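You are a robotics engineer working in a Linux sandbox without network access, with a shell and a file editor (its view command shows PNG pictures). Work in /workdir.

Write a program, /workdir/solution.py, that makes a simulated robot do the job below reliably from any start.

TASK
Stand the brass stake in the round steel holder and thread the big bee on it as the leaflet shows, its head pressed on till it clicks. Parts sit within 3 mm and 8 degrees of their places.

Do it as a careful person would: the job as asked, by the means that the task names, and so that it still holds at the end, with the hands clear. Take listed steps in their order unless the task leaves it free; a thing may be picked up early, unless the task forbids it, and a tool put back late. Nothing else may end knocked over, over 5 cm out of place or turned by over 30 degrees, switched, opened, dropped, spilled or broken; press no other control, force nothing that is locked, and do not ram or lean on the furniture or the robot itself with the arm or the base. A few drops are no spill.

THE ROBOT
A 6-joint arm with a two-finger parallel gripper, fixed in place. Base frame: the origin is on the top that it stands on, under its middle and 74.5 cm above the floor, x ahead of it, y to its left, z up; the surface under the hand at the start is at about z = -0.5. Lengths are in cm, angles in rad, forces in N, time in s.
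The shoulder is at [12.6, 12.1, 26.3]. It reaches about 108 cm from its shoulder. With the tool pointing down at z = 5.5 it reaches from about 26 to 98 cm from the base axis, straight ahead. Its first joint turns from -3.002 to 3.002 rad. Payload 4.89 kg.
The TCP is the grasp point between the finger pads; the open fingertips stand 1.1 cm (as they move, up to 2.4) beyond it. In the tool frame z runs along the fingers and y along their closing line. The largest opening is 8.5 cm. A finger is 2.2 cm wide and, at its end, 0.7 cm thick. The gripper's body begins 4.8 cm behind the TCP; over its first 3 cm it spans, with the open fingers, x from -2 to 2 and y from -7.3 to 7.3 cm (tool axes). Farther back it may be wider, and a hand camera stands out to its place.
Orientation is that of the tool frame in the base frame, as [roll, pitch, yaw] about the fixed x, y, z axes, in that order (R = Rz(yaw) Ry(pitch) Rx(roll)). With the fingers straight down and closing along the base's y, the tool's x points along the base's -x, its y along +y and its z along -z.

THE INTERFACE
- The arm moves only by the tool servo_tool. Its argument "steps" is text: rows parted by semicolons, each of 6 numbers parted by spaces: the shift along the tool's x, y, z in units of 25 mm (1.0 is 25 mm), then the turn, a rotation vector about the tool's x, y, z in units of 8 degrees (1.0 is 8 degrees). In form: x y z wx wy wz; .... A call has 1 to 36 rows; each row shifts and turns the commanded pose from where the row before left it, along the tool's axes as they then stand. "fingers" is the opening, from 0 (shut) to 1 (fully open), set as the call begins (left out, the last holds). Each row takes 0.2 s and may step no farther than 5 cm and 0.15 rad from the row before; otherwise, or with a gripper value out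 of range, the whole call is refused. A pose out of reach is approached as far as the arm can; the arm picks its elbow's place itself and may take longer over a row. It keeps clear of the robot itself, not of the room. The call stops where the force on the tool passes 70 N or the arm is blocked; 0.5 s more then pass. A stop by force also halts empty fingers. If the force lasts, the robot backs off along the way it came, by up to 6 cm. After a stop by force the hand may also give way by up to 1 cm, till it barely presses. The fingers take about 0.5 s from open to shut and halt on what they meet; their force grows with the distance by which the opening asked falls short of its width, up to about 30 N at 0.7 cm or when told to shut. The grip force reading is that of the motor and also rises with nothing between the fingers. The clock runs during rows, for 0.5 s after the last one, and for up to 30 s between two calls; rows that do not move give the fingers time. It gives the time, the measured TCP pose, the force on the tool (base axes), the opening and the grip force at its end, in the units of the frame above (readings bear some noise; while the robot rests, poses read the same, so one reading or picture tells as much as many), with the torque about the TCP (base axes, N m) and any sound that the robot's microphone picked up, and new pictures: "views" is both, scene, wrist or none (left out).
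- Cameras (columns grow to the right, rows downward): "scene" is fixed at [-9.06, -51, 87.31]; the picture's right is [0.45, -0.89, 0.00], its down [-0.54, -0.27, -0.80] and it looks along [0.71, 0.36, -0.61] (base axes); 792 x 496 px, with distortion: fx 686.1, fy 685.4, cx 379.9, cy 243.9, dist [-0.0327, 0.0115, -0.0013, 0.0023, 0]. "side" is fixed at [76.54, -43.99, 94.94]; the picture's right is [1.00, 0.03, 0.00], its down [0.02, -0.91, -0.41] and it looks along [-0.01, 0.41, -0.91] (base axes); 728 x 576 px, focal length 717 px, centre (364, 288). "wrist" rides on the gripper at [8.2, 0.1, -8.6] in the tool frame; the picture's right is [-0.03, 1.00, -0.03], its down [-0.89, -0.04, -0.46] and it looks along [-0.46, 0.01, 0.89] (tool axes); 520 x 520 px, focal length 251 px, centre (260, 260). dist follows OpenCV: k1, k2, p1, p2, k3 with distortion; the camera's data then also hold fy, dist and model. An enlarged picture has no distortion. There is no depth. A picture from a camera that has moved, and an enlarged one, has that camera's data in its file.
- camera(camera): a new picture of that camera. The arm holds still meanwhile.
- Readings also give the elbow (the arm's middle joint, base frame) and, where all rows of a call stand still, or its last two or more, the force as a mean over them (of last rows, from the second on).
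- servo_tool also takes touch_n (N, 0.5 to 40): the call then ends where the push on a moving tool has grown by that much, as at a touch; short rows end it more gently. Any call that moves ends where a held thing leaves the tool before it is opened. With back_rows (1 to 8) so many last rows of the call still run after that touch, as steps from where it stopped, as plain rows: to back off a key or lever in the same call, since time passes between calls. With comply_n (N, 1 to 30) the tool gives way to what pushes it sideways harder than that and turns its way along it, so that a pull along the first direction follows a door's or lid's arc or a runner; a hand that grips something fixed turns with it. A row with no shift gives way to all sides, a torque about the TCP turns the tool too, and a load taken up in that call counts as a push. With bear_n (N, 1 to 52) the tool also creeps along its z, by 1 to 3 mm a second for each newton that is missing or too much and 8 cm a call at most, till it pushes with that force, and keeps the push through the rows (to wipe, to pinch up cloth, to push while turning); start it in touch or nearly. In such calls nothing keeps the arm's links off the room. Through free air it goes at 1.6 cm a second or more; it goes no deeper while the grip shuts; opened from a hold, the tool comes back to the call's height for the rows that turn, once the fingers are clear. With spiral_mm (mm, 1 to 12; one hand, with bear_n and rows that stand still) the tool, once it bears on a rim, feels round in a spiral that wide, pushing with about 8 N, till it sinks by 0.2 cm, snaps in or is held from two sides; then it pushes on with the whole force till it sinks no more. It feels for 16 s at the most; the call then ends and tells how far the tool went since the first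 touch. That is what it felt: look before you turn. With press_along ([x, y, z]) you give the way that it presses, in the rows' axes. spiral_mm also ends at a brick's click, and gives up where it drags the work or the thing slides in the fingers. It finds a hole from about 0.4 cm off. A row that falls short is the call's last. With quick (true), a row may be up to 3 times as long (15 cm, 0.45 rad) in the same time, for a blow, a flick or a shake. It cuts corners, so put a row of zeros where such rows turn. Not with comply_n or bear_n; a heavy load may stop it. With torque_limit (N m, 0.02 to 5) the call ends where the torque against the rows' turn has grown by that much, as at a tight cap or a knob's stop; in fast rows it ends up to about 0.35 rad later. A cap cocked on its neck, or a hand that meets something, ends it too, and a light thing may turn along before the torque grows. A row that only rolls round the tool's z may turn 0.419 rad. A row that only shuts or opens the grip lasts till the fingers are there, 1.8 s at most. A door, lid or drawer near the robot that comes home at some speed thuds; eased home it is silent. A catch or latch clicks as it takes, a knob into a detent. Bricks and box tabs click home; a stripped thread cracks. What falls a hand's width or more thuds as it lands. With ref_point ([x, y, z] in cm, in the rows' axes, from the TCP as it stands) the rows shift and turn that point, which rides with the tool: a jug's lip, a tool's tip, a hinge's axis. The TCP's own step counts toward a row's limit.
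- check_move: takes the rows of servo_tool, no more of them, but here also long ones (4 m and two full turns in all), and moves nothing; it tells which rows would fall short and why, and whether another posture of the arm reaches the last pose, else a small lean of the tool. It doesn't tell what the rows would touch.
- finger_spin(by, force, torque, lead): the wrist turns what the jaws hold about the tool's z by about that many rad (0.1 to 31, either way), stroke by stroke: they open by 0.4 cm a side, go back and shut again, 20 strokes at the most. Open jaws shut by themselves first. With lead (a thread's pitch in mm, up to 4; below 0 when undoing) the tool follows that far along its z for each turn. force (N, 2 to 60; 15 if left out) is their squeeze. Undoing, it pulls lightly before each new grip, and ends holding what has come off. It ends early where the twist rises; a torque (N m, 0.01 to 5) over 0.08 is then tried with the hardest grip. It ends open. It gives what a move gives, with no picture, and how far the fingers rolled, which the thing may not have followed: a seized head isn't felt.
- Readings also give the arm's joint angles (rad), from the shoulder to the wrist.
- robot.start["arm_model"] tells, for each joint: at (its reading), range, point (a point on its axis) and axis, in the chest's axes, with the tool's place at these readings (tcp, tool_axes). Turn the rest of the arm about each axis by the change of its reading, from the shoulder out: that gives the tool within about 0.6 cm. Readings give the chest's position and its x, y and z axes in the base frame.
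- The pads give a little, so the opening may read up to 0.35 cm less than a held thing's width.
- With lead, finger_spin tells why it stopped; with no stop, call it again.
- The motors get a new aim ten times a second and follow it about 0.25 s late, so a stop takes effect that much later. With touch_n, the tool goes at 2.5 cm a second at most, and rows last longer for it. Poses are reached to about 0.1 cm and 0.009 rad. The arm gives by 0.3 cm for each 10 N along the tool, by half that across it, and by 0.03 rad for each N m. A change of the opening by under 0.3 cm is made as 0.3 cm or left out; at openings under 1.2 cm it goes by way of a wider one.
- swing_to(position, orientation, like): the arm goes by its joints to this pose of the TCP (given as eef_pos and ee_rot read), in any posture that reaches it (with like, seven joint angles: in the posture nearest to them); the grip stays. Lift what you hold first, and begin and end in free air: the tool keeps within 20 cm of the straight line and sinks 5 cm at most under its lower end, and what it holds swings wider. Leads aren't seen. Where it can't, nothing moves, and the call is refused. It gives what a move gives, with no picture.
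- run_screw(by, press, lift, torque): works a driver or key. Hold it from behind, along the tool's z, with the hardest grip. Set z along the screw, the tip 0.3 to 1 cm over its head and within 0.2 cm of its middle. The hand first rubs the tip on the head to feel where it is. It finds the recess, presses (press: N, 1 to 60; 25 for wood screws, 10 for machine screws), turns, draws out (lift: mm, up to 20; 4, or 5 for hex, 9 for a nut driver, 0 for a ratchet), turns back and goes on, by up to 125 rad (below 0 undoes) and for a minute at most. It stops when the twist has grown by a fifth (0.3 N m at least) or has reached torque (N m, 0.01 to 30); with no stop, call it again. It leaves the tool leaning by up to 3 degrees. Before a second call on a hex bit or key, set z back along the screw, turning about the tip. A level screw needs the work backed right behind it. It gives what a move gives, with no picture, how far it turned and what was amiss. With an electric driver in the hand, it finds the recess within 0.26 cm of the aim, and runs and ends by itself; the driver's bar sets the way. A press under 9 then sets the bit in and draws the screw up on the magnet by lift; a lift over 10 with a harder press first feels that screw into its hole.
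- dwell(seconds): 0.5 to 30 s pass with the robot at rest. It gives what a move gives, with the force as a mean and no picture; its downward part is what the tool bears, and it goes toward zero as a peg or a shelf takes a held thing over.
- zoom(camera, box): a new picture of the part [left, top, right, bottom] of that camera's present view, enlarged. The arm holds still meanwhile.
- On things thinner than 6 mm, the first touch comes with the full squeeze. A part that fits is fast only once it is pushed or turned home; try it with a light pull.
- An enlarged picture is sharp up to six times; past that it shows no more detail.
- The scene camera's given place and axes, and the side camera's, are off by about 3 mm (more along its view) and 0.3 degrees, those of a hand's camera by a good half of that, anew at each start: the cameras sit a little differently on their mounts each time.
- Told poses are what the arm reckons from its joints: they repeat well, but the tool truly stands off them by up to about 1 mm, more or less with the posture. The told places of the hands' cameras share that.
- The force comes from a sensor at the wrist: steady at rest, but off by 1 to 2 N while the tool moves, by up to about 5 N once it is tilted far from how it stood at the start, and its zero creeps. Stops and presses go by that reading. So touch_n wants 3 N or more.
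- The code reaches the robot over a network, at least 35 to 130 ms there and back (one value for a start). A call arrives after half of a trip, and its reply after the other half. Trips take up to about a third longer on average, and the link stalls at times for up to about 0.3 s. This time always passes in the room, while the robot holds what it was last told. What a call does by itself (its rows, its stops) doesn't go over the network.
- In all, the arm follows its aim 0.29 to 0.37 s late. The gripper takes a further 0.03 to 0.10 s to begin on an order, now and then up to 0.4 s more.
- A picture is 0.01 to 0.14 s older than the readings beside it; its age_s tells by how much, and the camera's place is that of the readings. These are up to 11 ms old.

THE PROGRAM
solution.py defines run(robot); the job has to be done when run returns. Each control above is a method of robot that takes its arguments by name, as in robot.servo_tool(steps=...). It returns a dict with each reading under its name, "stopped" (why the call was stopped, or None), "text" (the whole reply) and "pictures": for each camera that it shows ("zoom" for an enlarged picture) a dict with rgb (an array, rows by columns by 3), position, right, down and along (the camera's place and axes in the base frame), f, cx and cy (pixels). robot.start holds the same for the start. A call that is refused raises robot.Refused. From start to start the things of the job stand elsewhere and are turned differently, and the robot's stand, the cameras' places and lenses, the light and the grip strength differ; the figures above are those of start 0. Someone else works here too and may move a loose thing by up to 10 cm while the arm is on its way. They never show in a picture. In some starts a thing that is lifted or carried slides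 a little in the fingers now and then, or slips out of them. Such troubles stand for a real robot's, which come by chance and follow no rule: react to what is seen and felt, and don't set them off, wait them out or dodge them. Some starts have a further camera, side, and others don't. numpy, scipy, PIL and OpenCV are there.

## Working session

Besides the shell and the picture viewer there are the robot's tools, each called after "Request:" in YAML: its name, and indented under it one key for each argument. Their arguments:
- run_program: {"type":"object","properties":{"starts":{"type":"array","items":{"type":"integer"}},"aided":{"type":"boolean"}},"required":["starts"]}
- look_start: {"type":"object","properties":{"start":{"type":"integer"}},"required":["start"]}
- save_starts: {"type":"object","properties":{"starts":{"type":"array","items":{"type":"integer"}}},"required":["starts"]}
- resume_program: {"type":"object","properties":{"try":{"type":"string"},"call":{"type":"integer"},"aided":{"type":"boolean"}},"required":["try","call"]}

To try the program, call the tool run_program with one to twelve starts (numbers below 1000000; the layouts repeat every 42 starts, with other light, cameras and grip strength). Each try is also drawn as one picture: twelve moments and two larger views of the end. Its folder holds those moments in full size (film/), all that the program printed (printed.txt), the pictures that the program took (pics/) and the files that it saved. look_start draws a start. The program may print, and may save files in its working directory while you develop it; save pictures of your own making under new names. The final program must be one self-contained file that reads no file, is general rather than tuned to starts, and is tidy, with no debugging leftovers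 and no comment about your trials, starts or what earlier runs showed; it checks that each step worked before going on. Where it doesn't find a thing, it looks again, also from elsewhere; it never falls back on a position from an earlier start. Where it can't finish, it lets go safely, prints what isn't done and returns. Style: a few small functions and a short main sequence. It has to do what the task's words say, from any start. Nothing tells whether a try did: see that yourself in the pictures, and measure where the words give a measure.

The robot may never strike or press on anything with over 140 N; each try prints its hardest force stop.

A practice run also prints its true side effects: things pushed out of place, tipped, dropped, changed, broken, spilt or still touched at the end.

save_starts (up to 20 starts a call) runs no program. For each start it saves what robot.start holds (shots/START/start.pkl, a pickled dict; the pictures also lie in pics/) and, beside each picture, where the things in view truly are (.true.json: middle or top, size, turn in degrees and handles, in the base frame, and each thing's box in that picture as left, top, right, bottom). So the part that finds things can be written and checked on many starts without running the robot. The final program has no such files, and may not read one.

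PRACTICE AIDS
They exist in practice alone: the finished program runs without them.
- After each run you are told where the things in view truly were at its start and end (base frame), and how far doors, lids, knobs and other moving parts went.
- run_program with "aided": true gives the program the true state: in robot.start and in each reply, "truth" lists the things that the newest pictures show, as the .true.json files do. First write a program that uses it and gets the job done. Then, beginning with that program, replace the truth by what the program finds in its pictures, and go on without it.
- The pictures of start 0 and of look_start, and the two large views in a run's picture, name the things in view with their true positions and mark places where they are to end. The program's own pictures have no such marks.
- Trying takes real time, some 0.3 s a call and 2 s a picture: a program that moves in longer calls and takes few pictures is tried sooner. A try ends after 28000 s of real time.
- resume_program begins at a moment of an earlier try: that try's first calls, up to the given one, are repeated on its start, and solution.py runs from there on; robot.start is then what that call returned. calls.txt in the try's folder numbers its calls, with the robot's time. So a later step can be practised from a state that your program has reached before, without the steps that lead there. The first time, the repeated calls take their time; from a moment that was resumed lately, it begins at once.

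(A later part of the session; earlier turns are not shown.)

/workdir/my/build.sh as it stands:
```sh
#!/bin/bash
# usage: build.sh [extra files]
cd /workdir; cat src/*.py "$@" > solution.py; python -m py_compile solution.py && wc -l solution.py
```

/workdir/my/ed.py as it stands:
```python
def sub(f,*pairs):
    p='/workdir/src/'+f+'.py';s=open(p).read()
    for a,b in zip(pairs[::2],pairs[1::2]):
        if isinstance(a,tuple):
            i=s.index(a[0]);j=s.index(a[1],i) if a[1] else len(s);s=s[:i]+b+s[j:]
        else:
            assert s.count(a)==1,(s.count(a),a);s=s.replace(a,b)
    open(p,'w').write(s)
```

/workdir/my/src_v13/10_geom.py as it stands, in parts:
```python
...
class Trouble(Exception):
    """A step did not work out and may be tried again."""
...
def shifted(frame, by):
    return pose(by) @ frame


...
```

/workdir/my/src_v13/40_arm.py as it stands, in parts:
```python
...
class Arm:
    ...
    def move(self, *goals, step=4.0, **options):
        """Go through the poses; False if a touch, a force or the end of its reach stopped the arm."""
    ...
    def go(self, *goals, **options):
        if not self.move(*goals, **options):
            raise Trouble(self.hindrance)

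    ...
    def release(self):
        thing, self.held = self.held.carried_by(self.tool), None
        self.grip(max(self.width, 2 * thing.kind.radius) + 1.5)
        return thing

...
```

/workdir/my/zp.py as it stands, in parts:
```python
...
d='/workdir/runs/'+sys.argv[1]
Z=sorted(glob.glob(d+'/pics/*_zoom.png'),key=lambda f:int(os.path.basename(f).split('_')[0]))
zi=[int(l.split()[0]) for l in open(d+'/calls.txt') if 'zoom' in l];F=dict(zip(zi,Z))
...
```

Request:
run_program:
  starts: [8400,8401,8402,8403,8404,8405,8406,8407,8408,8409,8410,8411]
  aided: false

```text
start 8400: the program ran to its end; ended at 499 s after 312 calls; force stops 0; side effects: none; picture: runs/058_start8400/film.png
truly, at the start (base frame, cm): round steel holder middle [75.7, 5.4, 0.8], turned -69.0 degrees; brass stake middle [89.5, 6.4, 7.7], turned -31.0 degrees; tapered tail bead middle [57.9, 14.6, 0.1], turned 52.0 degrees; flat bead middle [62.8, 6.7, -0.4], turned 123.0 degrees; flat bead middle [83.9, -11.0, -0.4], turned 144.0 degrees; flat bead middle [57.8, -8.6, -0.4], turned 143.0 degrees; pair of large wings middle [98.0, -3.2, -0.3], turned -11.0 degrees; barrel bead middle [60.8, -2.8, -0.1], turned 103.0 degrees; bee head middle [83.1, -5.0, 0.3], turned -157.0 degrees; guide plate middle [42.3, -9.4, -0.2], turned -15.0 degrees
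truly, at the end (base frame, cm): round steel holder middle [75.7, 5.4, 0.8], turned -69.0 degrees; brass stake middle [75.9, 5.5, 7.7], turned -41.0 degrees; tapered tail bead middle [75.9, 5.5, 7.7], turned 48.0 degrees; flat bead middle [76.0, 5.5, 9.2], turned 122.0 degrees; flat bead middle [76.0, 5.6, 10.3], turned 173.0 degrees; flat bead middle [76.1, 5.6, 14.5], turned 157.0 degrees; pair of large wings middle [98.0, -3.2, -0.3], turned -11.0 degrees; barrel bead middle [60.8, -2.8, -0.1], turned 103.0 degrees; bee head middle [77.4, 5.3, 12.5], turned 87.0 degrees; bee leaflet middle [87.6, 23.3, 12.3], turned -3.0 degrees; wooden stake rest middle [89.2, 6.4, 0.6], turned -5.0 degrees
Setback: the black flat bead is no longer where it was seen.
Setback: the yellow flat bead is not seen in its place.
Not done: the yellow flat bead is not to be found. Not in place: yellow flat bead, pair of wings, barrel bead, head.

start 8401: the program ran to its end; ended at 401 s after 235 calls; force stops 0; side effects: none; picture: runs/058_start8401/film.png
truly, at the start (base frame, cm): round steel holder middle [74.0, -5.9, 1.1], turned 64.0 degrees; brass stake middle [80.8, -14.4, 8.0], turned 6.0 degrees; tapered tail bead middle [97.7, -13.7, 0.4], turned 137.0 degrees; flat bead middle [88.1, -23.5, -0.1], turned 120.0 degrees; flat bead middle [61.2, 3.4, -0.1], turned -90.0 degrees; flat bead middle [60.3, -4.7, -0.1], turned 84.0 degrees; pair of large wings middle [57.0, -16.5, 0.0], turned -19.0 degrees; barrel bead middle [90.5, -5.6, 0.2], turned -137.0 degrees; bee head middle [68.9, -22.0, 0.5], turned -13.0 degrees; guide plate middle [36.4, -15.3, 0.1], turned -19.0 degrees; thumb nut middle [55.3, -10.4, 0.1], turned 44.0 degrees; cutter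 die middle [35.6, -4.5, 1.9], turned -30.0 degrees; thumb nut middle [54.0, -3.1, 0.1], turned 61.0 degrees; can strip middle [43.2, 7.3, 0.6], turned -1.0 degrees; strip rest middle [43.2, 7.3, 0.0], turned -1.0 degrees; round punch middle [16.5, -11.7, 2.4], turned -9.0 degrees
truly, at the end (base frame, cm): round steel holder middle [74.0, -5.9, 1.1], turned 64.0 degrees; brass stake middle [73.9, -5.6, 8.0], turned 12.0 degrees; tapered tail bead middle [73.9, -5.6, 7.9], turned -92.0 degrees; flat bead middle [73.9, -5.5, 11.7], turned 135.0 degrees; flat bead middle [73.9, -5.6, 10.6], turned -94.0 degrees; flat bead middle [73.9, -5.5, 9.5], turned 88.0 degrees; pair of large wings middle [73.9, -4.6, 12.8], turned -5.0 degrees; barrel bead middle [73.8, -5.4, 14.1], turned -156.0 degrees; bee head middle [73.8, -5.3, 16.6], turned -10.0 degrees; wooden stake rest middle [80.9, -14.2, 0.9], turned -38.0 degrees; bee leaflet middle [83.6, 13.7, 12.6], turned -13.0 degrees; thumb nut middle [55.3, -10.4, 0.1], turned 44.0 degrees; thumb nut middle [54.0, -3.1, 0.1], turned 61.0 degrees

start 8402: the program ran to its end; ended at 467 s after 270 calls; force stops 0; side effects: none; picture: runs/058_start8402/film.png
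truly, at the start (base frame, cm): round steel holder middle [61.7, -2.3, 1.0], turned -151.0 degrees; brass stake middle [75.7, 7.7, 7.9], turned 32.0 degrees; tapered tail bead middle [81.6, -2.7, 0.3], turned -176.0 degrees; flat bead middle [78.5, 23.0, -0.2], turned 47.0 degrees; flat bead middle [63.0, 15.3, -0.2], turned -82.0 degrees; flat bead middle [55.4, 22.2, -0.2], turned -76.0 degrees; pair of large wings middle [67.9, 12.4, -0.1], turned 90.0 degrees; barrel bead middle [79.2, 2.1, 0.1], turned 34.0 degrees; bee head middle [60.2, 10.3, 0.5], turned -17.0 degrees; cutter leaflet middle [28.0, 34.3, 12.5], turned 2.0 degrees; round punch middle [19.1, 17.6, 2.3], turned 2.0 degrees; can strip middle [35.6, 17.7, 0.5], turned 2.0 degrees; strip rest middle [35.6, 17.7, -0.1], turned 2.0 degrees; round punch middle [19.2, 13.0, 2.3], turned 2.0 degrees; round punch middle [19.4, 8.4, 2.3], turned 2.0 degrees; cutter die middle [35.8, 8.6, 1.8], turned 4.0 degrees
truly, at the end (base frame, cm): round steel holder middle [61.7, -2.3, 1.0], turned -151.0 degrees; brass stake middle [61.7, -2.5, 7.9], turned 8.0 degrees; tapered tail bead middle [61.7, -2.5, 7.8], turned 176.0 degrees; flat bead middle [61.8, -2.6, 9.4], turned -34.0 degrees; flat bead middle [61.8, -2.6, 10.5], turned -103.0 degrees; flat bead middle [61.8, -2.6, 11.6], turned -107.0 degrees; pair of large wings middle [61.5, -3.4, 12.7], turned 160.0 degrees; barrel bead middle [61.8, -2.7, 14.0], turned 43.0 degrees; bee head middle [61.8, -2.8, 16.5], turned 160.0 degrees; wooden stake rest middle [75.9, 7.6, 0.8], turned 35.0 degrees; thumb nut middle [50.7, 0.7, 0.0], turned 96.0 degrees; thumb nut middle [53.6, 12.6, 0.0], turned 76.0 degrees; bee leaflet middle [73.7, 36.8, 12.5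], turned 1.0 degrees; guide plate middle [36.3, -3.3, 0.0], turned 2.0 degrees; cutter die middle [35.8, 8.6, 1.8], turned 4.0 degrees

start 8403: the program ran to its end; ended at 511 s after 293 calls; force stops 0; side effects: none; picture: runs/058_start8403/film.png
truly, at the start (base frame, cm): round steel holder middle [60.8, 0.9, 1.6], turned -84.0 degrees; brass stake middle [84.5, 24.3, 8.5], turned -18.0 degrees; tapered tail bead middle [75.8, 23.4, 0.9], turned 83.0 degrees; flat bead middle [67.7, 19.1, 0.5], turned -30.0 degrees; flat bead middle [58.6, 29.4, 0.5], turned 140.0 degrees; flat bead middle [69.5, 25.3, 0.5], turned 41.0 degrees; pair of large wings middle [74.3, 11.2, 0.6], turned -3.0 degrees; barrel bead middle [89.8, 21.4, 0.7], turned -6.0 degrees; bee head middle [53.3, 23.9, 1.1], turned 154.0 degrees; thumb nut middle [56.7, 9.2, 0.6], turned 97.0 degrees; thumb nut middle [59.5, 13.9, 0.6], turned 48.0 degrees; guide plate middle [43.8, 1.2, 0.6], turned 21.0 degrees; cutter die middle [40.1, 13.1, 2.4], turned 2.0 degrees; can strip middle [37.8, 23.2, 1.2], turned 3.0 degrees; strip rest middle [37.8, 23.2, 0.5], turned 3.0 degrees; round punch middle [25.4, -2.3, 2.9], turned 7.0 degrees
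truly, at the end (base frame, cm): round steel holder middle [60.8, 0.9, 1.6], turned -84.0 degrees; brass stake middle [61.0, 1.1, 8.5], turned -38.0 degrees; tapered tail bead middle [61.0, 1.2, 8.5], turned 67.0 degrees; flat bead middle [61.1, 1.3, 12.2], turned -48.0 degrees; flat bead middle [61.1, 1.2, 11.1], turned 111.0 degrees; flat bead middle [61.0, 1.2, 10.0], turned 23.0 degrees; pair of large wings middle [61.3, 2.1, 13.4], turned -10.0 degrees; barrel bead middle [61.2, 1.3, 14.7], turned -17.0 degrees; bee head middle [61.2, 1.4, 17.2], turned -9.0 degrees; thumb nut middle [56.7, 9.2, 0.6], turned 97.0 degrees; thumb nut middle [59.5, 13.9, 0.6], turned 48.0 degrees; guide plate middle [43.8, 1.2, 0.6], turned 21.0 degrees; wooden stake rest middle [84.4, 24.0, 1.4], turned 13.0 degrees; cutter die middle [40.1, 13.1, 2.4], turned 2.0 degrees
Setback: the head is no longer where it was seen.

start 8404: the program ran to its end; ended at 411 s after 256 calls; force stops 0; side effects: none; picture: runs/058_start8404/film.png
truly, at the start (base frame, cm): round steel holder middle [76.4, 9.3, 1.0], turned -37.0 degrees; brass stake middle [86.9, 10.2, 7.9], turned -51.0 degrees; tapered tail bead middle [61.9, -4.0, 0.3], turned -41.0 degrees; flat bead middle [80.5, -1.8, -0.2], turned 1.0 degrees; flat bead middle [98.1, -2.0, -0.2], turned 30.0 degrees; flat bead middle [95.5, 10.1, -0.2], turned 147.0 degrees; pair of large wings middle [82.6, -9.9, -0.1], turned -162.0 degrees; barrel bead middle [62.3, 10.0, 0.1], turned 163.0 degrees; bee head middle [69.9, -3.2, 0.5], turned 115.0 degrees; thumb nut middle [61.1, 3.1, 0.0], turned 89.0 degrees; thumb nut middle [56.3, 0.2, 0.0], turned 82.0 degrees; can strip middle [43.3, 12.4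, 0.5], turned 15.0 degrees; bee leaflet middle [84.0, 27.1, 12.5], turned 4.0 degrees; wooden stake rest middle [86.7, 10.3, 0.8], turned -9.0 degrees; strip rest middle [43.3, 12.4, -0.1], turned 15.0 degrees; cutter die middle [39.9, 2.4, 1.8], turned 1.0 degrees
truly, at the end (base frame, cm): round steel holder middle [76.4, 9.3, 1.0], turned -37.0 degrees; brass stake middle [76.6, 9.3, 7.9], turned -50.0 degrees; tapered tail bead middle [76.6, 9.4, 7.9], turned -19.0 degrees; flat bead middle [76.7, 9.4, 11.6], turned 11.0 degrees; flat bead middle [76.6, 9.4, 10.5], turned 148.0 degrees; flat bead middle [76.6, 9.4, 9.4], turned 147.0 degrees; pair of large wings middle [76.7, 8.6, 12.8], turned 180.0 degrees; barrel bead middle [76.7, 9.5, 14.0], turned 164.0 degrees; bee head middle [76.8, 9.4, 16.5], turned 180.0 degrees; wooden stake rest middle [86.7, 10.3, 0.8], turned -9.0 degrees; bee leaflet middle [84.0, 27.1, 12.5], turned 4.0 degrees; thumb nut middle [61.1, 3.1, 0.0], turned 89.0 degrees; thumb nut middle [56.3, 0.2, 0.0], turned 82.0 degrees

start 8405: the program ran to its end; ended at 584 s after 327 calls; force stops 0; side effects: none; picture: runs/058_start8405/film.png
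truly, at the start (base frame, cm): round steel holder middle [88.9, 12.3, 0.8], turned -91.0 degrees; brass stake middle [101.6, 3.8, 7.7], turned 4.0 degrees; tapered tail bead middle [78.0, 9.5, 0.1], turned 78.0 degrees; flat bead middle [94.6, -10.4, -0.4], turned 35.0 degrees; flat bead middle [80.7, -7.5, -0.4], turned -64.0 degrees; flat bead middle [108.8, 2.3, -0.4], turned 160.0 degrees; pair of large wings middle [87.4, 2.3, -0.3], turned -13.0 degrees; barrel bead middle [87.4, -10.0, -0.1], turned -6.0 degrees; bee head middle [107.5, 13.8, 0.3], turned 46.0 degrees; cutter leaflet middle [49.9, 32.8, 12.3], turned -5.0 degrees; round punch middle [39.0, 17.3, 2.1], turned -5.0 degrees; round punch middle [38.7, 12.7, 2.1], turned -5.0 degrees; can strip middle [54.5, 15.6, 0.3], turned -16.0 degrees; strip rest middle [54.5, 15.6, -0.3], turned -16.0 degrees; round punch middle [38.3, 8.1, 2.1], turned -5.0 degrees; round punch middle [37.9, 3.6, 2.1], turned -5.0 degrees
truly, at the end (base frame, cm): round steel holder middle [88.9, 12.3, 0.8], turned -91.0 degrees; brass stake middle [89.1, 12.2, 7.7], turned 14.0 degrees; tapered tail bead middle [89.1, 12.1, 7.6], turned 122.0 degrees; flat bead middle [89.2, 12.1, 9.2], turned -46.0 degrees; flat bead middle [89.1, 12.1, 10.3], turned -44.0 degrees; flat bead middle [89.2, 12.1, 11.4], turned 59.0 degrees; pair of large wings middle [89.2, 12.9, 12.6], turned -1.0 degrees; barrel bead middle [89.3, 12.0, 13.8], turned -48.0 degrees; bee head middle [89.4, 12.0, 16.3], turned 3.0 degrees; thumb nut middle [71.5, 9.6, -0.2], turned 68.0 degrees; thumb nut middle [73.0, 2.0, -0.2], turned 58.0 degrees; bee leaflet middle [102.7, 28.9, 12.3], turned -5.0 degrees; wooden stake rest middle [101.6, 3.9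, 0.6], turned -43.0 degrees; can strip middle [54.5, 15.6, 0.3], turned -16.0 degrees; cutter die middle [57.3, 4.7, 1.6], turned -7.0 degrees; strip rest middle [54.5, 15.6, -0.3], turned -16.0 degrees
Setback: the fingers missed the tail bead.

start 8406: the program ran to its end; ended at 388 s after 248 calls; force stops 0; side effects: none; picture: runs/058_start8406/film.png
truly, at the start (base frame, cm): round steel holder middle [75.4, 29.2, 0.8], turned -180.0 degrees; brass stake middle [83.7, 35.2, 7.7], turned 64.0 degrees; tapered tail bead middle [68.4, 18.7, 0.1], turned 158.0 degrees; flat bead middle [88.7, 27.1, -0.3], turned -174.0 degrees; flat bead middle [66.7, 12.3, -0.3], turned -84.0 degrees; flat bead middle [85.9, 12.4, -0.3], turned 62.0 degrees; pair of large wings middle [76.9, 20.1, -0.2], turned -14.0 degrees; barrel bead middle [63.9, 29.2, -0.1], turned 142.0 degrees; bee head middle [98.2, 31.4, 0.3], turned -53.0 degrees; round punch middle [31.1, -1.8, 2.1], turned 15.0 degrees; round punch middle [29.9, 2.6, 2.1], turned 15.0 degrees; guide plate middle [47.8, 5.8, -0.2], turned 21.0 degrees; round punch middle [28.8, 7.1, 2.1], turned 15.0 degrees
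truly, at the end (base frame, cm): round steel holder middle [75.4, 29.2, 0.8], turned -180.0 degrees; brass stake middle [75.7, 29.1, 7.7], turned 55.0 degrees; tapered tail bead middle [75.6, 29.2, 7.7], turned 167.0 degrees; flat bead middle [75.7, 29.2, 9.2], turned -175.0 degrees; flat bead middle [75.8, 29.1, 10.3], turned -74.0 degrees; flat bead middle [75.8, 29.1, 11.4], turned 72.0 degrees; pair of large wings middle [75.7, 29.9, 12.6], turned 10.0 degrees; barrel bead middle [75.9, 29.1, 13.9], turned 142.0 degrees; bee head middle [76.0, 29.1, 16.4], turned 10.0 degrees; wooden stake rest middle [83.6, 35.4, 0.6], turned 12.0 degrees; bee leaflet middle [79.3, 52.3, 12.4], turned 17.0 degrees; thumb nut middle [60.3, 16.0, -0.2], turned 119.0 degrees; thumb nut middle [58.0, 28.5, -0.2], turned 51.0 degrees

start 8407: the program ran to its end; ended at 418 s after 260 calls; force stops 0; side effects: none; picture: runs/058_start8407/film.png
truly, at the start (base frame, cm): round steel holder middle [104.2, 21.1, 0.7], turned -140.0 degrees; brass stake middle [87.0, 18.4, 7.6], turned -5.0 degrees; tapered tail bead middle [68.7, 16.7, 0.0], turned -82.0 degrees; flat bead middle [95.6, 3.0, -0.4], turned 17.0 degrees; flat bead middle [86.6, 24.8, -0.4], turned 125.0 degrees; flat bead middle [79.3, 14.1, -0.4], turned 67.0 degrees; pair of large wings middle [78.7, 5.8, -0.4], turned -69.0 degrees; barrel bead middle [84.8, 2.1, -0.2], turned -132.0 degrees; bee head middle [70.3, 26.5, 0.2], turned 25.0 degrees; round punch middle [31.3, -1.1, 2.0], turned 5.0 degrees; guide plate middle [48.3, 3.6, -0.3], turned 2.0 degrees; round punch middle [30.9, 3.4, 2.0], turned 5.0 degrees; round punch middle [30.5, 8.0, 2.0], turned 5.0 degrees
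truly, at the end (base frame, cm): round steel holder middle [104.2, 21.1, 0.7], turned -140.0 degrees; brass stake middle [104.1, 20.9, 7.6], turned -5.0 degrees; tapered tail bead middle [104.1, 20.9, 7.6], turned 122.0 degrees; flat bead middle [104.1, 20.8, 9.1], turned -59.0 degrees; flat bead middle [104.1, 20.8, 10.2], turned 25.0 degrees; flat bead middle [104.1, 20.7, 11.3], turned -134.0 degrees; pair of large wings middle [104.3, 19.9, 12.5], turned -161.0 degrees; barrel bead middle [104.0, 20.7, 13.8], turned 87.0 degrees; bee head middle [103.9, 20.6, 16.3], turned -160.0 degrees; wooden stake rest middle [87.0, 18.5, 0.5], turned -5.0 degrees; bee leaflet middle [85.2, 42.9, 12.3], turned 6.0 degrees

start 8408: the program ran to its end; ended at 422 s after 242 calls; force stops 0; side effects: none; picture: runs/058_start8408/film.png
truly, at the start (base frame, cm): round steel holder middle [80.3, 28.7, 0.8], turned 21.0 degrees; brass stake middle [91.3, 26.0, 7.7], turned -37.0 degrees; tapered tail bead middle [94.4, 39.4, 0.1], turned -22.0 degrees; flat bead middle [96.6, 17.1, -0.4], turned 83.0 degrees; flat bead middle [75.4, 12.3, -0.4], turned 64.0 degrees; flat bead middle [65.0, 35.2, -0.4], turned 21.0 degrees; pair of large wings middle [85.4, 13.9, -0.3], turned -90.0 degrees; barrel bead middle [66.0, 24.4, -0.1], turned -123.0 degrees; bee head middle [91.7, 16.7, 0.2], turned -41.0 degrees; cutter leaflet middle [33.3, 39.3, 12.3], turned 14.0 degrees; can strip middle [44.2, 24.7, 0.3], turned 14.0 degrees; strip rest middle [44.2, 24.7, -0.3], turned 14.0 degrees; thumb nut middle [61.6, 20.2, -0.2], turned 92.0 degrees; cutter die middle [47.1, 13.9, 1.6], turned 5.0 degrees; round punch middle [29.0, 22.8, 2.1], turned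 10.0 degrees; round punch middle [29.8, 18.3, 2.1], turned 10.0 degrees
truly, at the end (base frame, cm): round steel holder middle [80.3, 28.7, 0.8], turned 21.0 degrees; brass stake middle [80.4, 28.9, 7.6], turned -37.0 degrees; tapered tail bead middle [80.5, 29.0, 7.6], turned -24.0 degrees; flat bead middle [80.5, 29.0, 11.4], turned -158.0 degrees; flat bead middle [80.5, 29.0, 10.3], turned 73.0 degrees; flat bead middle [80.5, 29.0, 9.2], turned 12.0 degrees; pair of large wings middle [80.7, 28.2, 12.6], turned -172.0 degrees; barrel bead middle [80.6, 29.1, 13.8], turned -123.0 degrees; bee head middle [80.6, 29.2, 16.3], turned -172.0 degrees; wooden stake rest middle [91.1, 26.0, 0.6], turned 7.0 degrees; thumb nut middle [61.6, 20.2, -0.2], turned 92.0 degrees; bee leaflet middle [85.0, 53.4, 12.3], turned 14.0 degrees; thumb nut middle [66.7, 8.3, -0.2], turned 80.0 degrees

start 8409: the program ran to its end; ended at 559 s after 345 calls; force stops 0; side effects: none; picture: runs/058_start8409/film.png
truly, at the start (base frame, cm): round steel holder middle [70.7, 6.2, 0.8], turned 163.0 degrees; brass stake middle [84.1, 4.6, 7.7], turned -25.0 degrees; tapered tail bead middle [59.2, 14.4, 0.1], turned -48.0 degrees; flat bead middle [92.8, 9.9, -0.3], turned 121.0 degrees; flat bead middle [87.7, 13.5, -0.3], turned -78.0 degrees; flat bead middle [61.9, 9.6, -0.3], turned 38.0 degrees; pair of large wings middle [64.8, -7.2, -0.2], turned -115.0 degrees; barrel bead middle [72.8, -4.0, -0.1], turned -122.0 degrees; bee head middle [84.9, -6.1, 0.3], turned -52.0 degrees; guide plate middle [36.3, -10.4, -0.2], turned -7.0 degrees; round punch middle [19.2, -10.1, 2.1], turned 0.0 degrees; round punch middle [19.1, -5.5, 2.1], turned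 0.0 degrees; round punch middle [19.1, -0.9, 2.1], turned 0.0 degrees; cutter die middle [37.1, 2.9, 1.6], turned 9.0 degrees; thumb nut middle [53.8, 0.1, -0.2], turned 60.0 degrees
truly, at the end (base frame, cm): round steel holder middle [70.7, 6.2, 0.8], turned 163.0 degrees; brass stake middle [70.9, 6.2, 7.7], turned -21.0 degrees; tapered tail bead middle [71.0, 6.2, 7.7], turned -43.0 degrees; flat bead middle [71.0, 6.2, 9.3], turned 114.0 degrees; flat bead middle [71.1, 6.1, 10.3], turned -88.0 degrees; flat bead middle [71.1, 6.1, 11.4], turned 41.0 degrees; pair of large wings middle [71.0, 5.3, 12.6], turned 171.0 degrees; barrel bead middle [71.1, 6.2, 13.9], turned -152.0 degrees; bee head middle [71.3, 6.1, 16.4], turned 173.0 degrees; wooden stake rest middle [84.2, 4.5, 0.6], turned -25.0 degrees; bee leaflet middle [77.0, 28.3, 12.4], turned -2.0 degrees; thumb nut middle [53.8, 0.1, -0.2], turned 60.0 degrees; thumb nut middle [53.5, 11.8, -0.2], turned 53.0 degrees
Setback: the fingers missed the yellow flat bead.

start 8410: the program ran to its end; ended at 698 s after 389 calls; force stops 0; side effects: none; picture: runs/058_start8410/film.png
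truly, at the start (base frame, cm): round steel holder middle [67.0, 3.4, 1.3], turned 62.0 degrees; brass stake middle [82.0, -3.1, 8.2], turned -7.0 degrees; tapered tail bead middle [62.6, -8.2, 0.6], turned -79.0 degrees; flat bead middle [70.9, -12.1, 0.2], turned -36.0 degrees; flat bead middle [55.4, 3.9, 0.2], turned 99.0 degrees; flat bead middle [69.9, -17.9, 0.2], turned -100.0 degrees; pair of large wings middle [82.2, -19.4, 0.2], turned -101.0 degrees; barrel bead middle [60.9, -20.0, 0.4], turned 17.0 degrees; bee head middle [76.0, 1.6, 0.8], turned -120.0 degrees; guide plate middle [39.6, -14.2, 0.3], turned -34.0 degrees; round punch middle [20.9, -10.6, 2.6], turned -12.0 degrees; round punch middle [21.8, -6.1, 2.6], turned -12.0 degrees; thumb nut middle [56.0, -15.1, 0.3], turned 48.0 degrees
truly, at the end (base frame, cm): round steel holder middle [67.0, 3.4, 1.3], turned 62.0 degrees; brass stake middle [67.0, 3.2, 8.2], turned -25.0 degrees; tapered tail bead middle [67.0, 3.2, 8.2], turned -66.0 degrees; flat bead middle [67.0, 3.2, 9.7], turned 1.0 degrees; flat bead middle [67.0, 3.1, 10.8], turned 98.0 degrees; flat bead middle [67.0, 3.1, 11.9], turned -108.0 degrees; pair of large wings middle [67.2, 3.8, 13.1], turned -10.0 degrees; barrel bead middle [67.0, 3.0, 14.4], turned 37.0 degrees; bee head middle [67.0, 2.9, 16.9], turned -11.0 degrees; bee leaflet middle [81.4, 16.5, 12.9], turned -10.0 degrees; wooden stake rest middle [82.0, -3.5, 1.1], turned -30.0 degrees; thumb nut middle [55.5, -4.3, 0.3], turned 124.0 degrees; thumb nut middle [56.0, -15.1, 0.3], turned 48.0 degrees; can strip middle [41.7, 8.0, 0.9], turned -12.0 degrees; strip rest middle [41.7, 8.0, 0.2], turned -12.0 degrees
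Setback: the head is no longer where it was seen.
Setback: the fingers met something on their way to the head.
Setback: the yellow flat bead slipped out of the fingers.

start 8411: the program ran to its end; ended at 418 s after 254 calls; force stops 0; side effects: none; picture: runs/058_start8411/film.png
truly, at the start (base frame, cm): round steel holder middle [28.4, -64.4, 1.0], turned -52.0 degrees; brass stake middle [32.7, -71.4, 7.9], turned -21.0 degrees; tapered tail bead middle [32.9, -54.8, 0.3], turned 51.0 degrees; flat bead middle [20.5, -62.5, -0.2], turned 49.0 degrees; flat bead middle [17.2, -70.3, -0.2], turned 170.0 degrees; flat bead middle [27.3, -51.0, -0.2], turned -141.0 degrees; pair of large wings middle [12.5, -62.2, -0.1], turned 117.0 degrees; barrel bead middle [41.7, -75.6, 0.1], turned 68.0 degrees; bee head middle [34.2, -82.9, 0.5], turned -76.0 degrees; cutter leaflet middle [41.6, -16.4, 12.5], turned -76.0 degrees; can strip middle [29.0, -29.1, 0.5], turned -79.0 degrees; strip rest middle [29.0, -29.1, -0.1], turned -79.0 degrees; cutter die middle [16.0, -30.6, 1.8], turned -85.0 degrees; round punch middle [23.5, -11.0, 2.3], turned -76.0 degrees; thumb nut middle [21.0, -46.0, 0.0], turned 51.0 degrees; round punch middle [19.0, -12.1, 2.3], turned -76.0 degrees
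truly, at the end (base frame, cm): round steel holder middle [28.4, -64.4, 1.0], turned -52.0 degrees; brass stake middle [28.4, -64.6, 7.8], turned -21.0 degrees; tapered tail bead middle [28.4, -64.6, 7.8], turned 46.0 degrees; flat bead middle [28.3, -64.7, 11.6], turned 21.0 degrees; flat bead middle [28.4, -64.7, 10.5], turned 180.0 degrees; flat bead middle [28.4, -64.7, 9.4], turned -139.0 degrees; pair of large wings middle [27.5, -65.0, 12.7], turned 101.0 degrees; barrel bead middle [28.3, -64.9, 14.0], turned 59.0 degrees; bee head middle [28.3, -65.0, 16.5], turned 101.0 degrees; wooden stake rest middle [32.7, -71.3, 0.8], turned -73.0 degrees; thumb nut middle [14.6, -49.7, 0.0], turned -18.0 degrees; thumb nut middle [21.0, -46.0, 0.0], turned 51.0 degrees; bee leaflet middle [53.4, -60.8, 12.5], turned -77.0 degrees
```

View /workdir/runs/058_start8400/film.png

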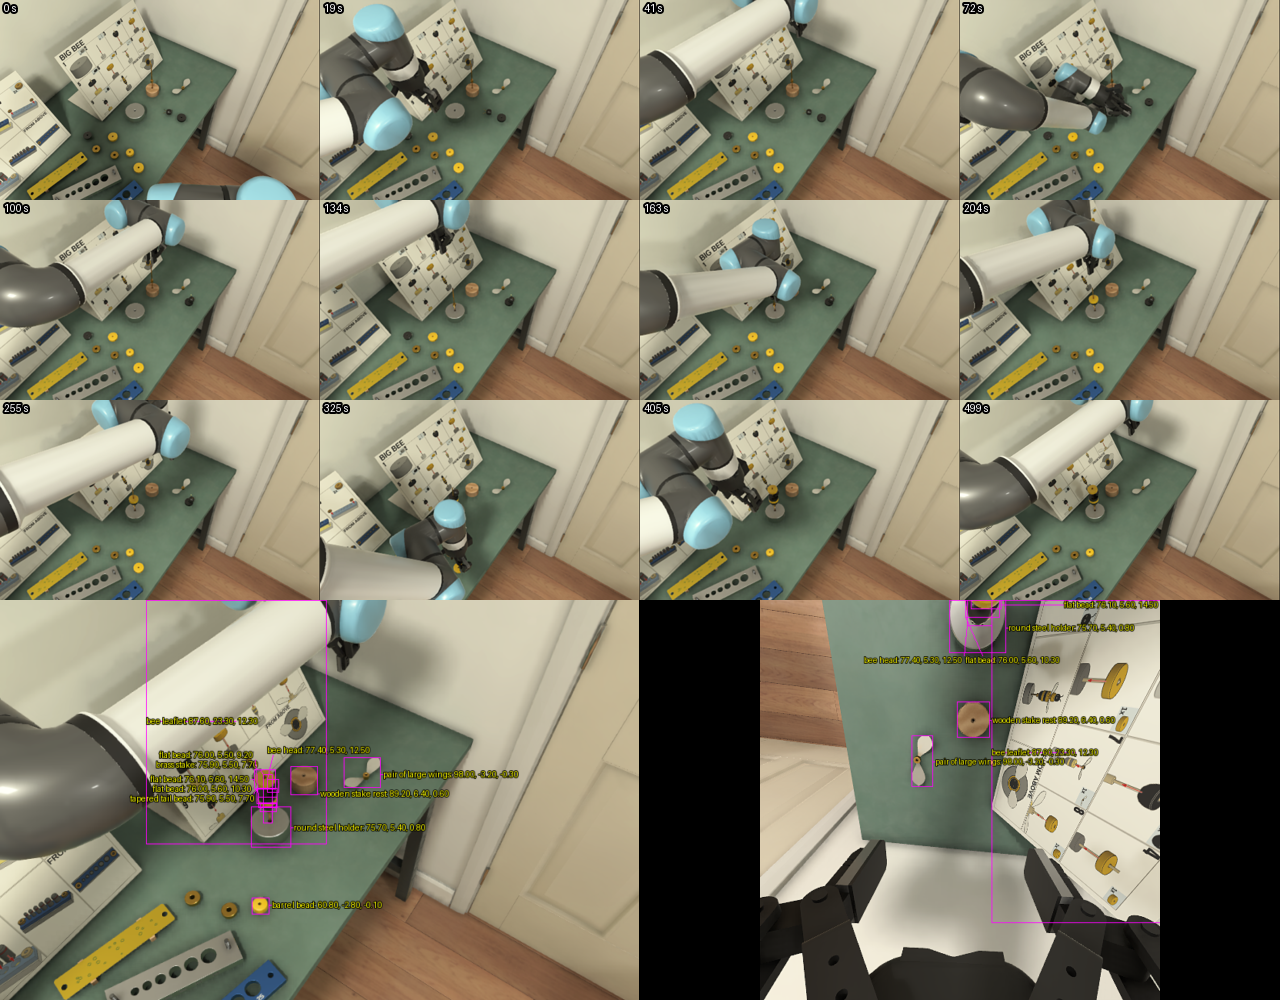

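```bash
cd /workdir/my; cat zp.py; ls ../runs/058_start8400/pics | grep zoom.png | sed 's/_zoom.png//' | tr '\n' ' '; ls ../runs/058_start8400/pics | head -8
```

```text
"""zp.py RUN calls...: zoom pictures of an unrecorded run by call number"""
import sys,glob,os,cv2,numpy as np
d='/workdir/runs/'+sys.argv[1]
Z=sorted(glob.glob(d+'/pics/*_zoom.png'),key=lambda f:int(os.path.basename(f).split('_')[0]))
zi=[int(l.split()[0]) for l in open(d+'/calls.txt') if 'zoom' in l];F=dict(zip(zi,Z))
if len(sys.argv)==2: print(zi);sys.exit()
ims=[cv2.putText(cv2.resize(cv2.imread(F[int(a)]),(300,300)),a,(5,20),0,.7,(0,0,255),2) for a in sys.argv[2:]]
while len(ims)%5: ims.append(ims[0]*0)
cv2.imwrite('/workdir/my/o.png',np.vstack([np.hstack(ims[i:i+5]) for i in range(0,len(ims),5)]))
010 011 012 013 014 015 016 017 018 019 020 021 025 026 027 029 033 034 035 039 050 058 068 070 077 078 081 082 083 090 092 096 105 107 108 115 117 121 129 132 133 139 142 145 150 151 152 153 154 155 156 157 158 159 160 161 163 164 165 166 167 168 172 173 174 177 178 179 180 184 185 186 190 198 200 201 207 209 214 222 224 225 232 234 236 238 242 244 247 249 253 254 255 256 257 258 259 260 264 265 268 269 270 273 276 277 278 279 280 282 283 284 285 288 289 292 293 294 297 301 302 303 304 305 306 307 308 309 310 311 312 313 314 315 316 320 321 324 325 326 329 332 333 334 336 337 338 339 340 343 344 347 348 349 352 000_scene.json
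000_scene.png
000_side.json
000_side.png
000_wrist.json
000_wrist.png
001_wrist.json
001_wrist.png
```

```bash
cd /workdir/my; python zp.py 058_start8400 | cut -c1-420; python - <<'E'
import cv2,numpy as np
d='/workdir/runs/058_start8400/pics/'
ims=[cv2.putText(cv2.resize(cv2.imread(d+f'{a:03d}_zoom.png'),(300,300)),str(a),(5,20),0,.7,(0,0,255),2) for a in (33,50,58,142,145,177,178,179,190,198)]
cv2.imwrite('o.png',np.vstack([np.hstack(ims[i:i+5]) for i in range(0,len(ims),5)]))
E
```

```text
[8, 9, 10, 11, 12, 13, 14, 15, 16, 17, 18, 19, 22, 23, 24, 25, 28, 29, 30, 33, 40, 46, 54, 56, 61, 62, 64, 65, 66, 72, 74, 77, 84, 86, 87, 93, 95, 98, 105, 107, 108, 114, 116, 119, 123, 124, 125, 126, 127, 128, 129, 130, 131, 132, 133, 134, 135, 136, 137, 138, 139, 140, 143, 144, 145, 148, 149, 150, 151, 154, 155, 156, 159, 166, 168, 169, 175, 177, 181, 188, 190, 191, 197, 199, 201, 203, 207, 209, 211, 213, 217, 218,
```

View /workdir/my/o.png

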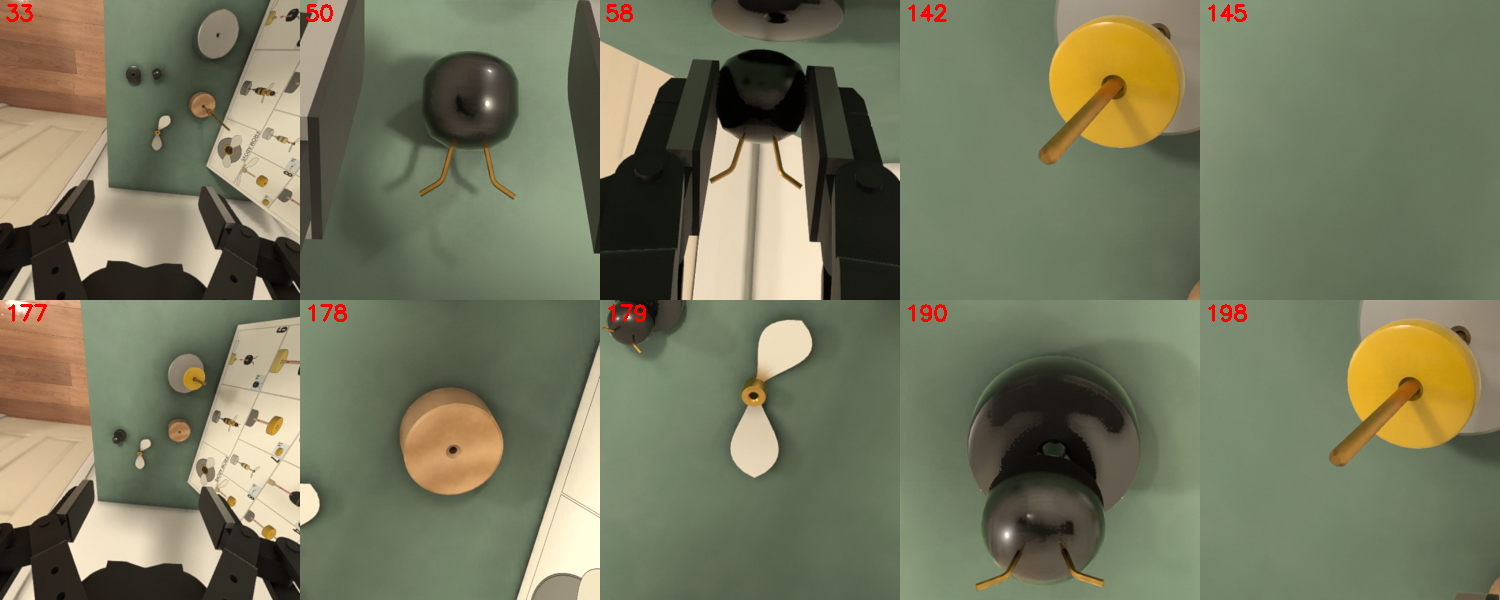

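```bash
cd /workdir/my; cat > e.py <<'E'
from ed import sub
sub('70_steps','''    arm.move(goal, touch_n=4)
    thing = arm.release()
''','''    arm.move(goal, touch_n=4)
    if (arm.tool - goal)[2, 3] > 0.7 and place is not arm.taken_from:
        arm.go(shifted(goal, 2 * hover))
        raise Trouble(f"something lies where the {arm.held.kind.name} was to be set down")
    thing = arm.release()
''')
E
python e.py; python zp.py 058_start8410 | cut -c1-620; sed -n 36,130p ../runs/058_start8410/calls.txt | grep servo | awk '{printf "%s:%s ",$1,$2}'
```

```text
[8, 9, 10, 11, 12, 13, 14, 15, 16, 17, 18, 19, 20, 23, 24, 25, 26, 27, 28, 29, 32, 35, 43, 47, 48, 49, 50, 51, 52, 53, 54, 55, 56, 57, 58, 59, 60, 61, 62, 65, 66, 67, 68, 69, 70, 73, 74, 77, 78, 82, 88, 89, 90, 91, 92, 93, 94, 97, 98, 99, 100, 101, 104, 105, 108, 111, 112, 113, 114, 115, 116, 117, 118, 119, 120, 121, 122, 125, 126, 127, 128, 129, 130, 133, 134, 137, 141, 147, 154, 157, 163, 171, 173, 178, 179, 181, 182, 183, 189, 191, 194, 201, 203, 204, 210, 212, 215, 222, 224, 225, 231, 233, 237, 244, 246, 247, 253, 255, 258, 268, 269, 270, 271, 272, 273, 274, 275, 276, 277, 278, 279, 280, 283, 284, 285, 286, 2
36:44.2 37:47.3 38:50.3 39:52.9 40:65.6 41:67.3 42:77.8 44:80.6 45:82.3 46:85.4 63:112.3 64:115.0 71:122.2 72:124.7 75:128.1 76:130.6 79:144.9 80:149.4 81:159.9 83:161.8 84:163.7 85:166.6 86:168.3 87:173.8 95:184.0 96:186.7 102:193.5 103:196.0 106:200.0 107:202.5 109:205.1 110:208.8 123:225.5 124:228.2 
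```

View /workdir/runs/058_start8410/film.png

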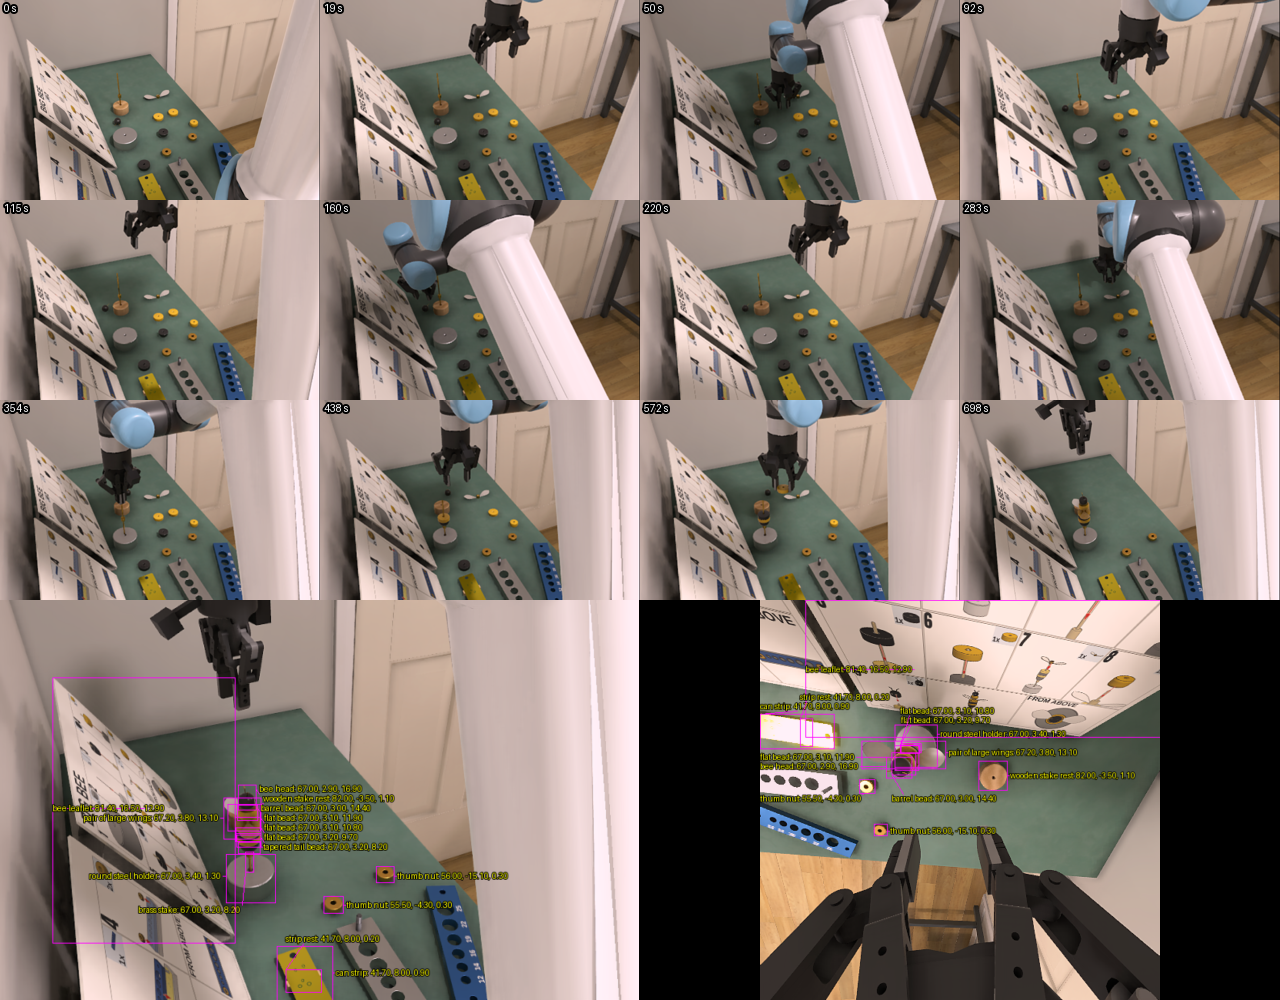

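```bash
cd /workdir; cp -r src my/src_v14; my/build.sh
```

```text
1401 solution.py
```

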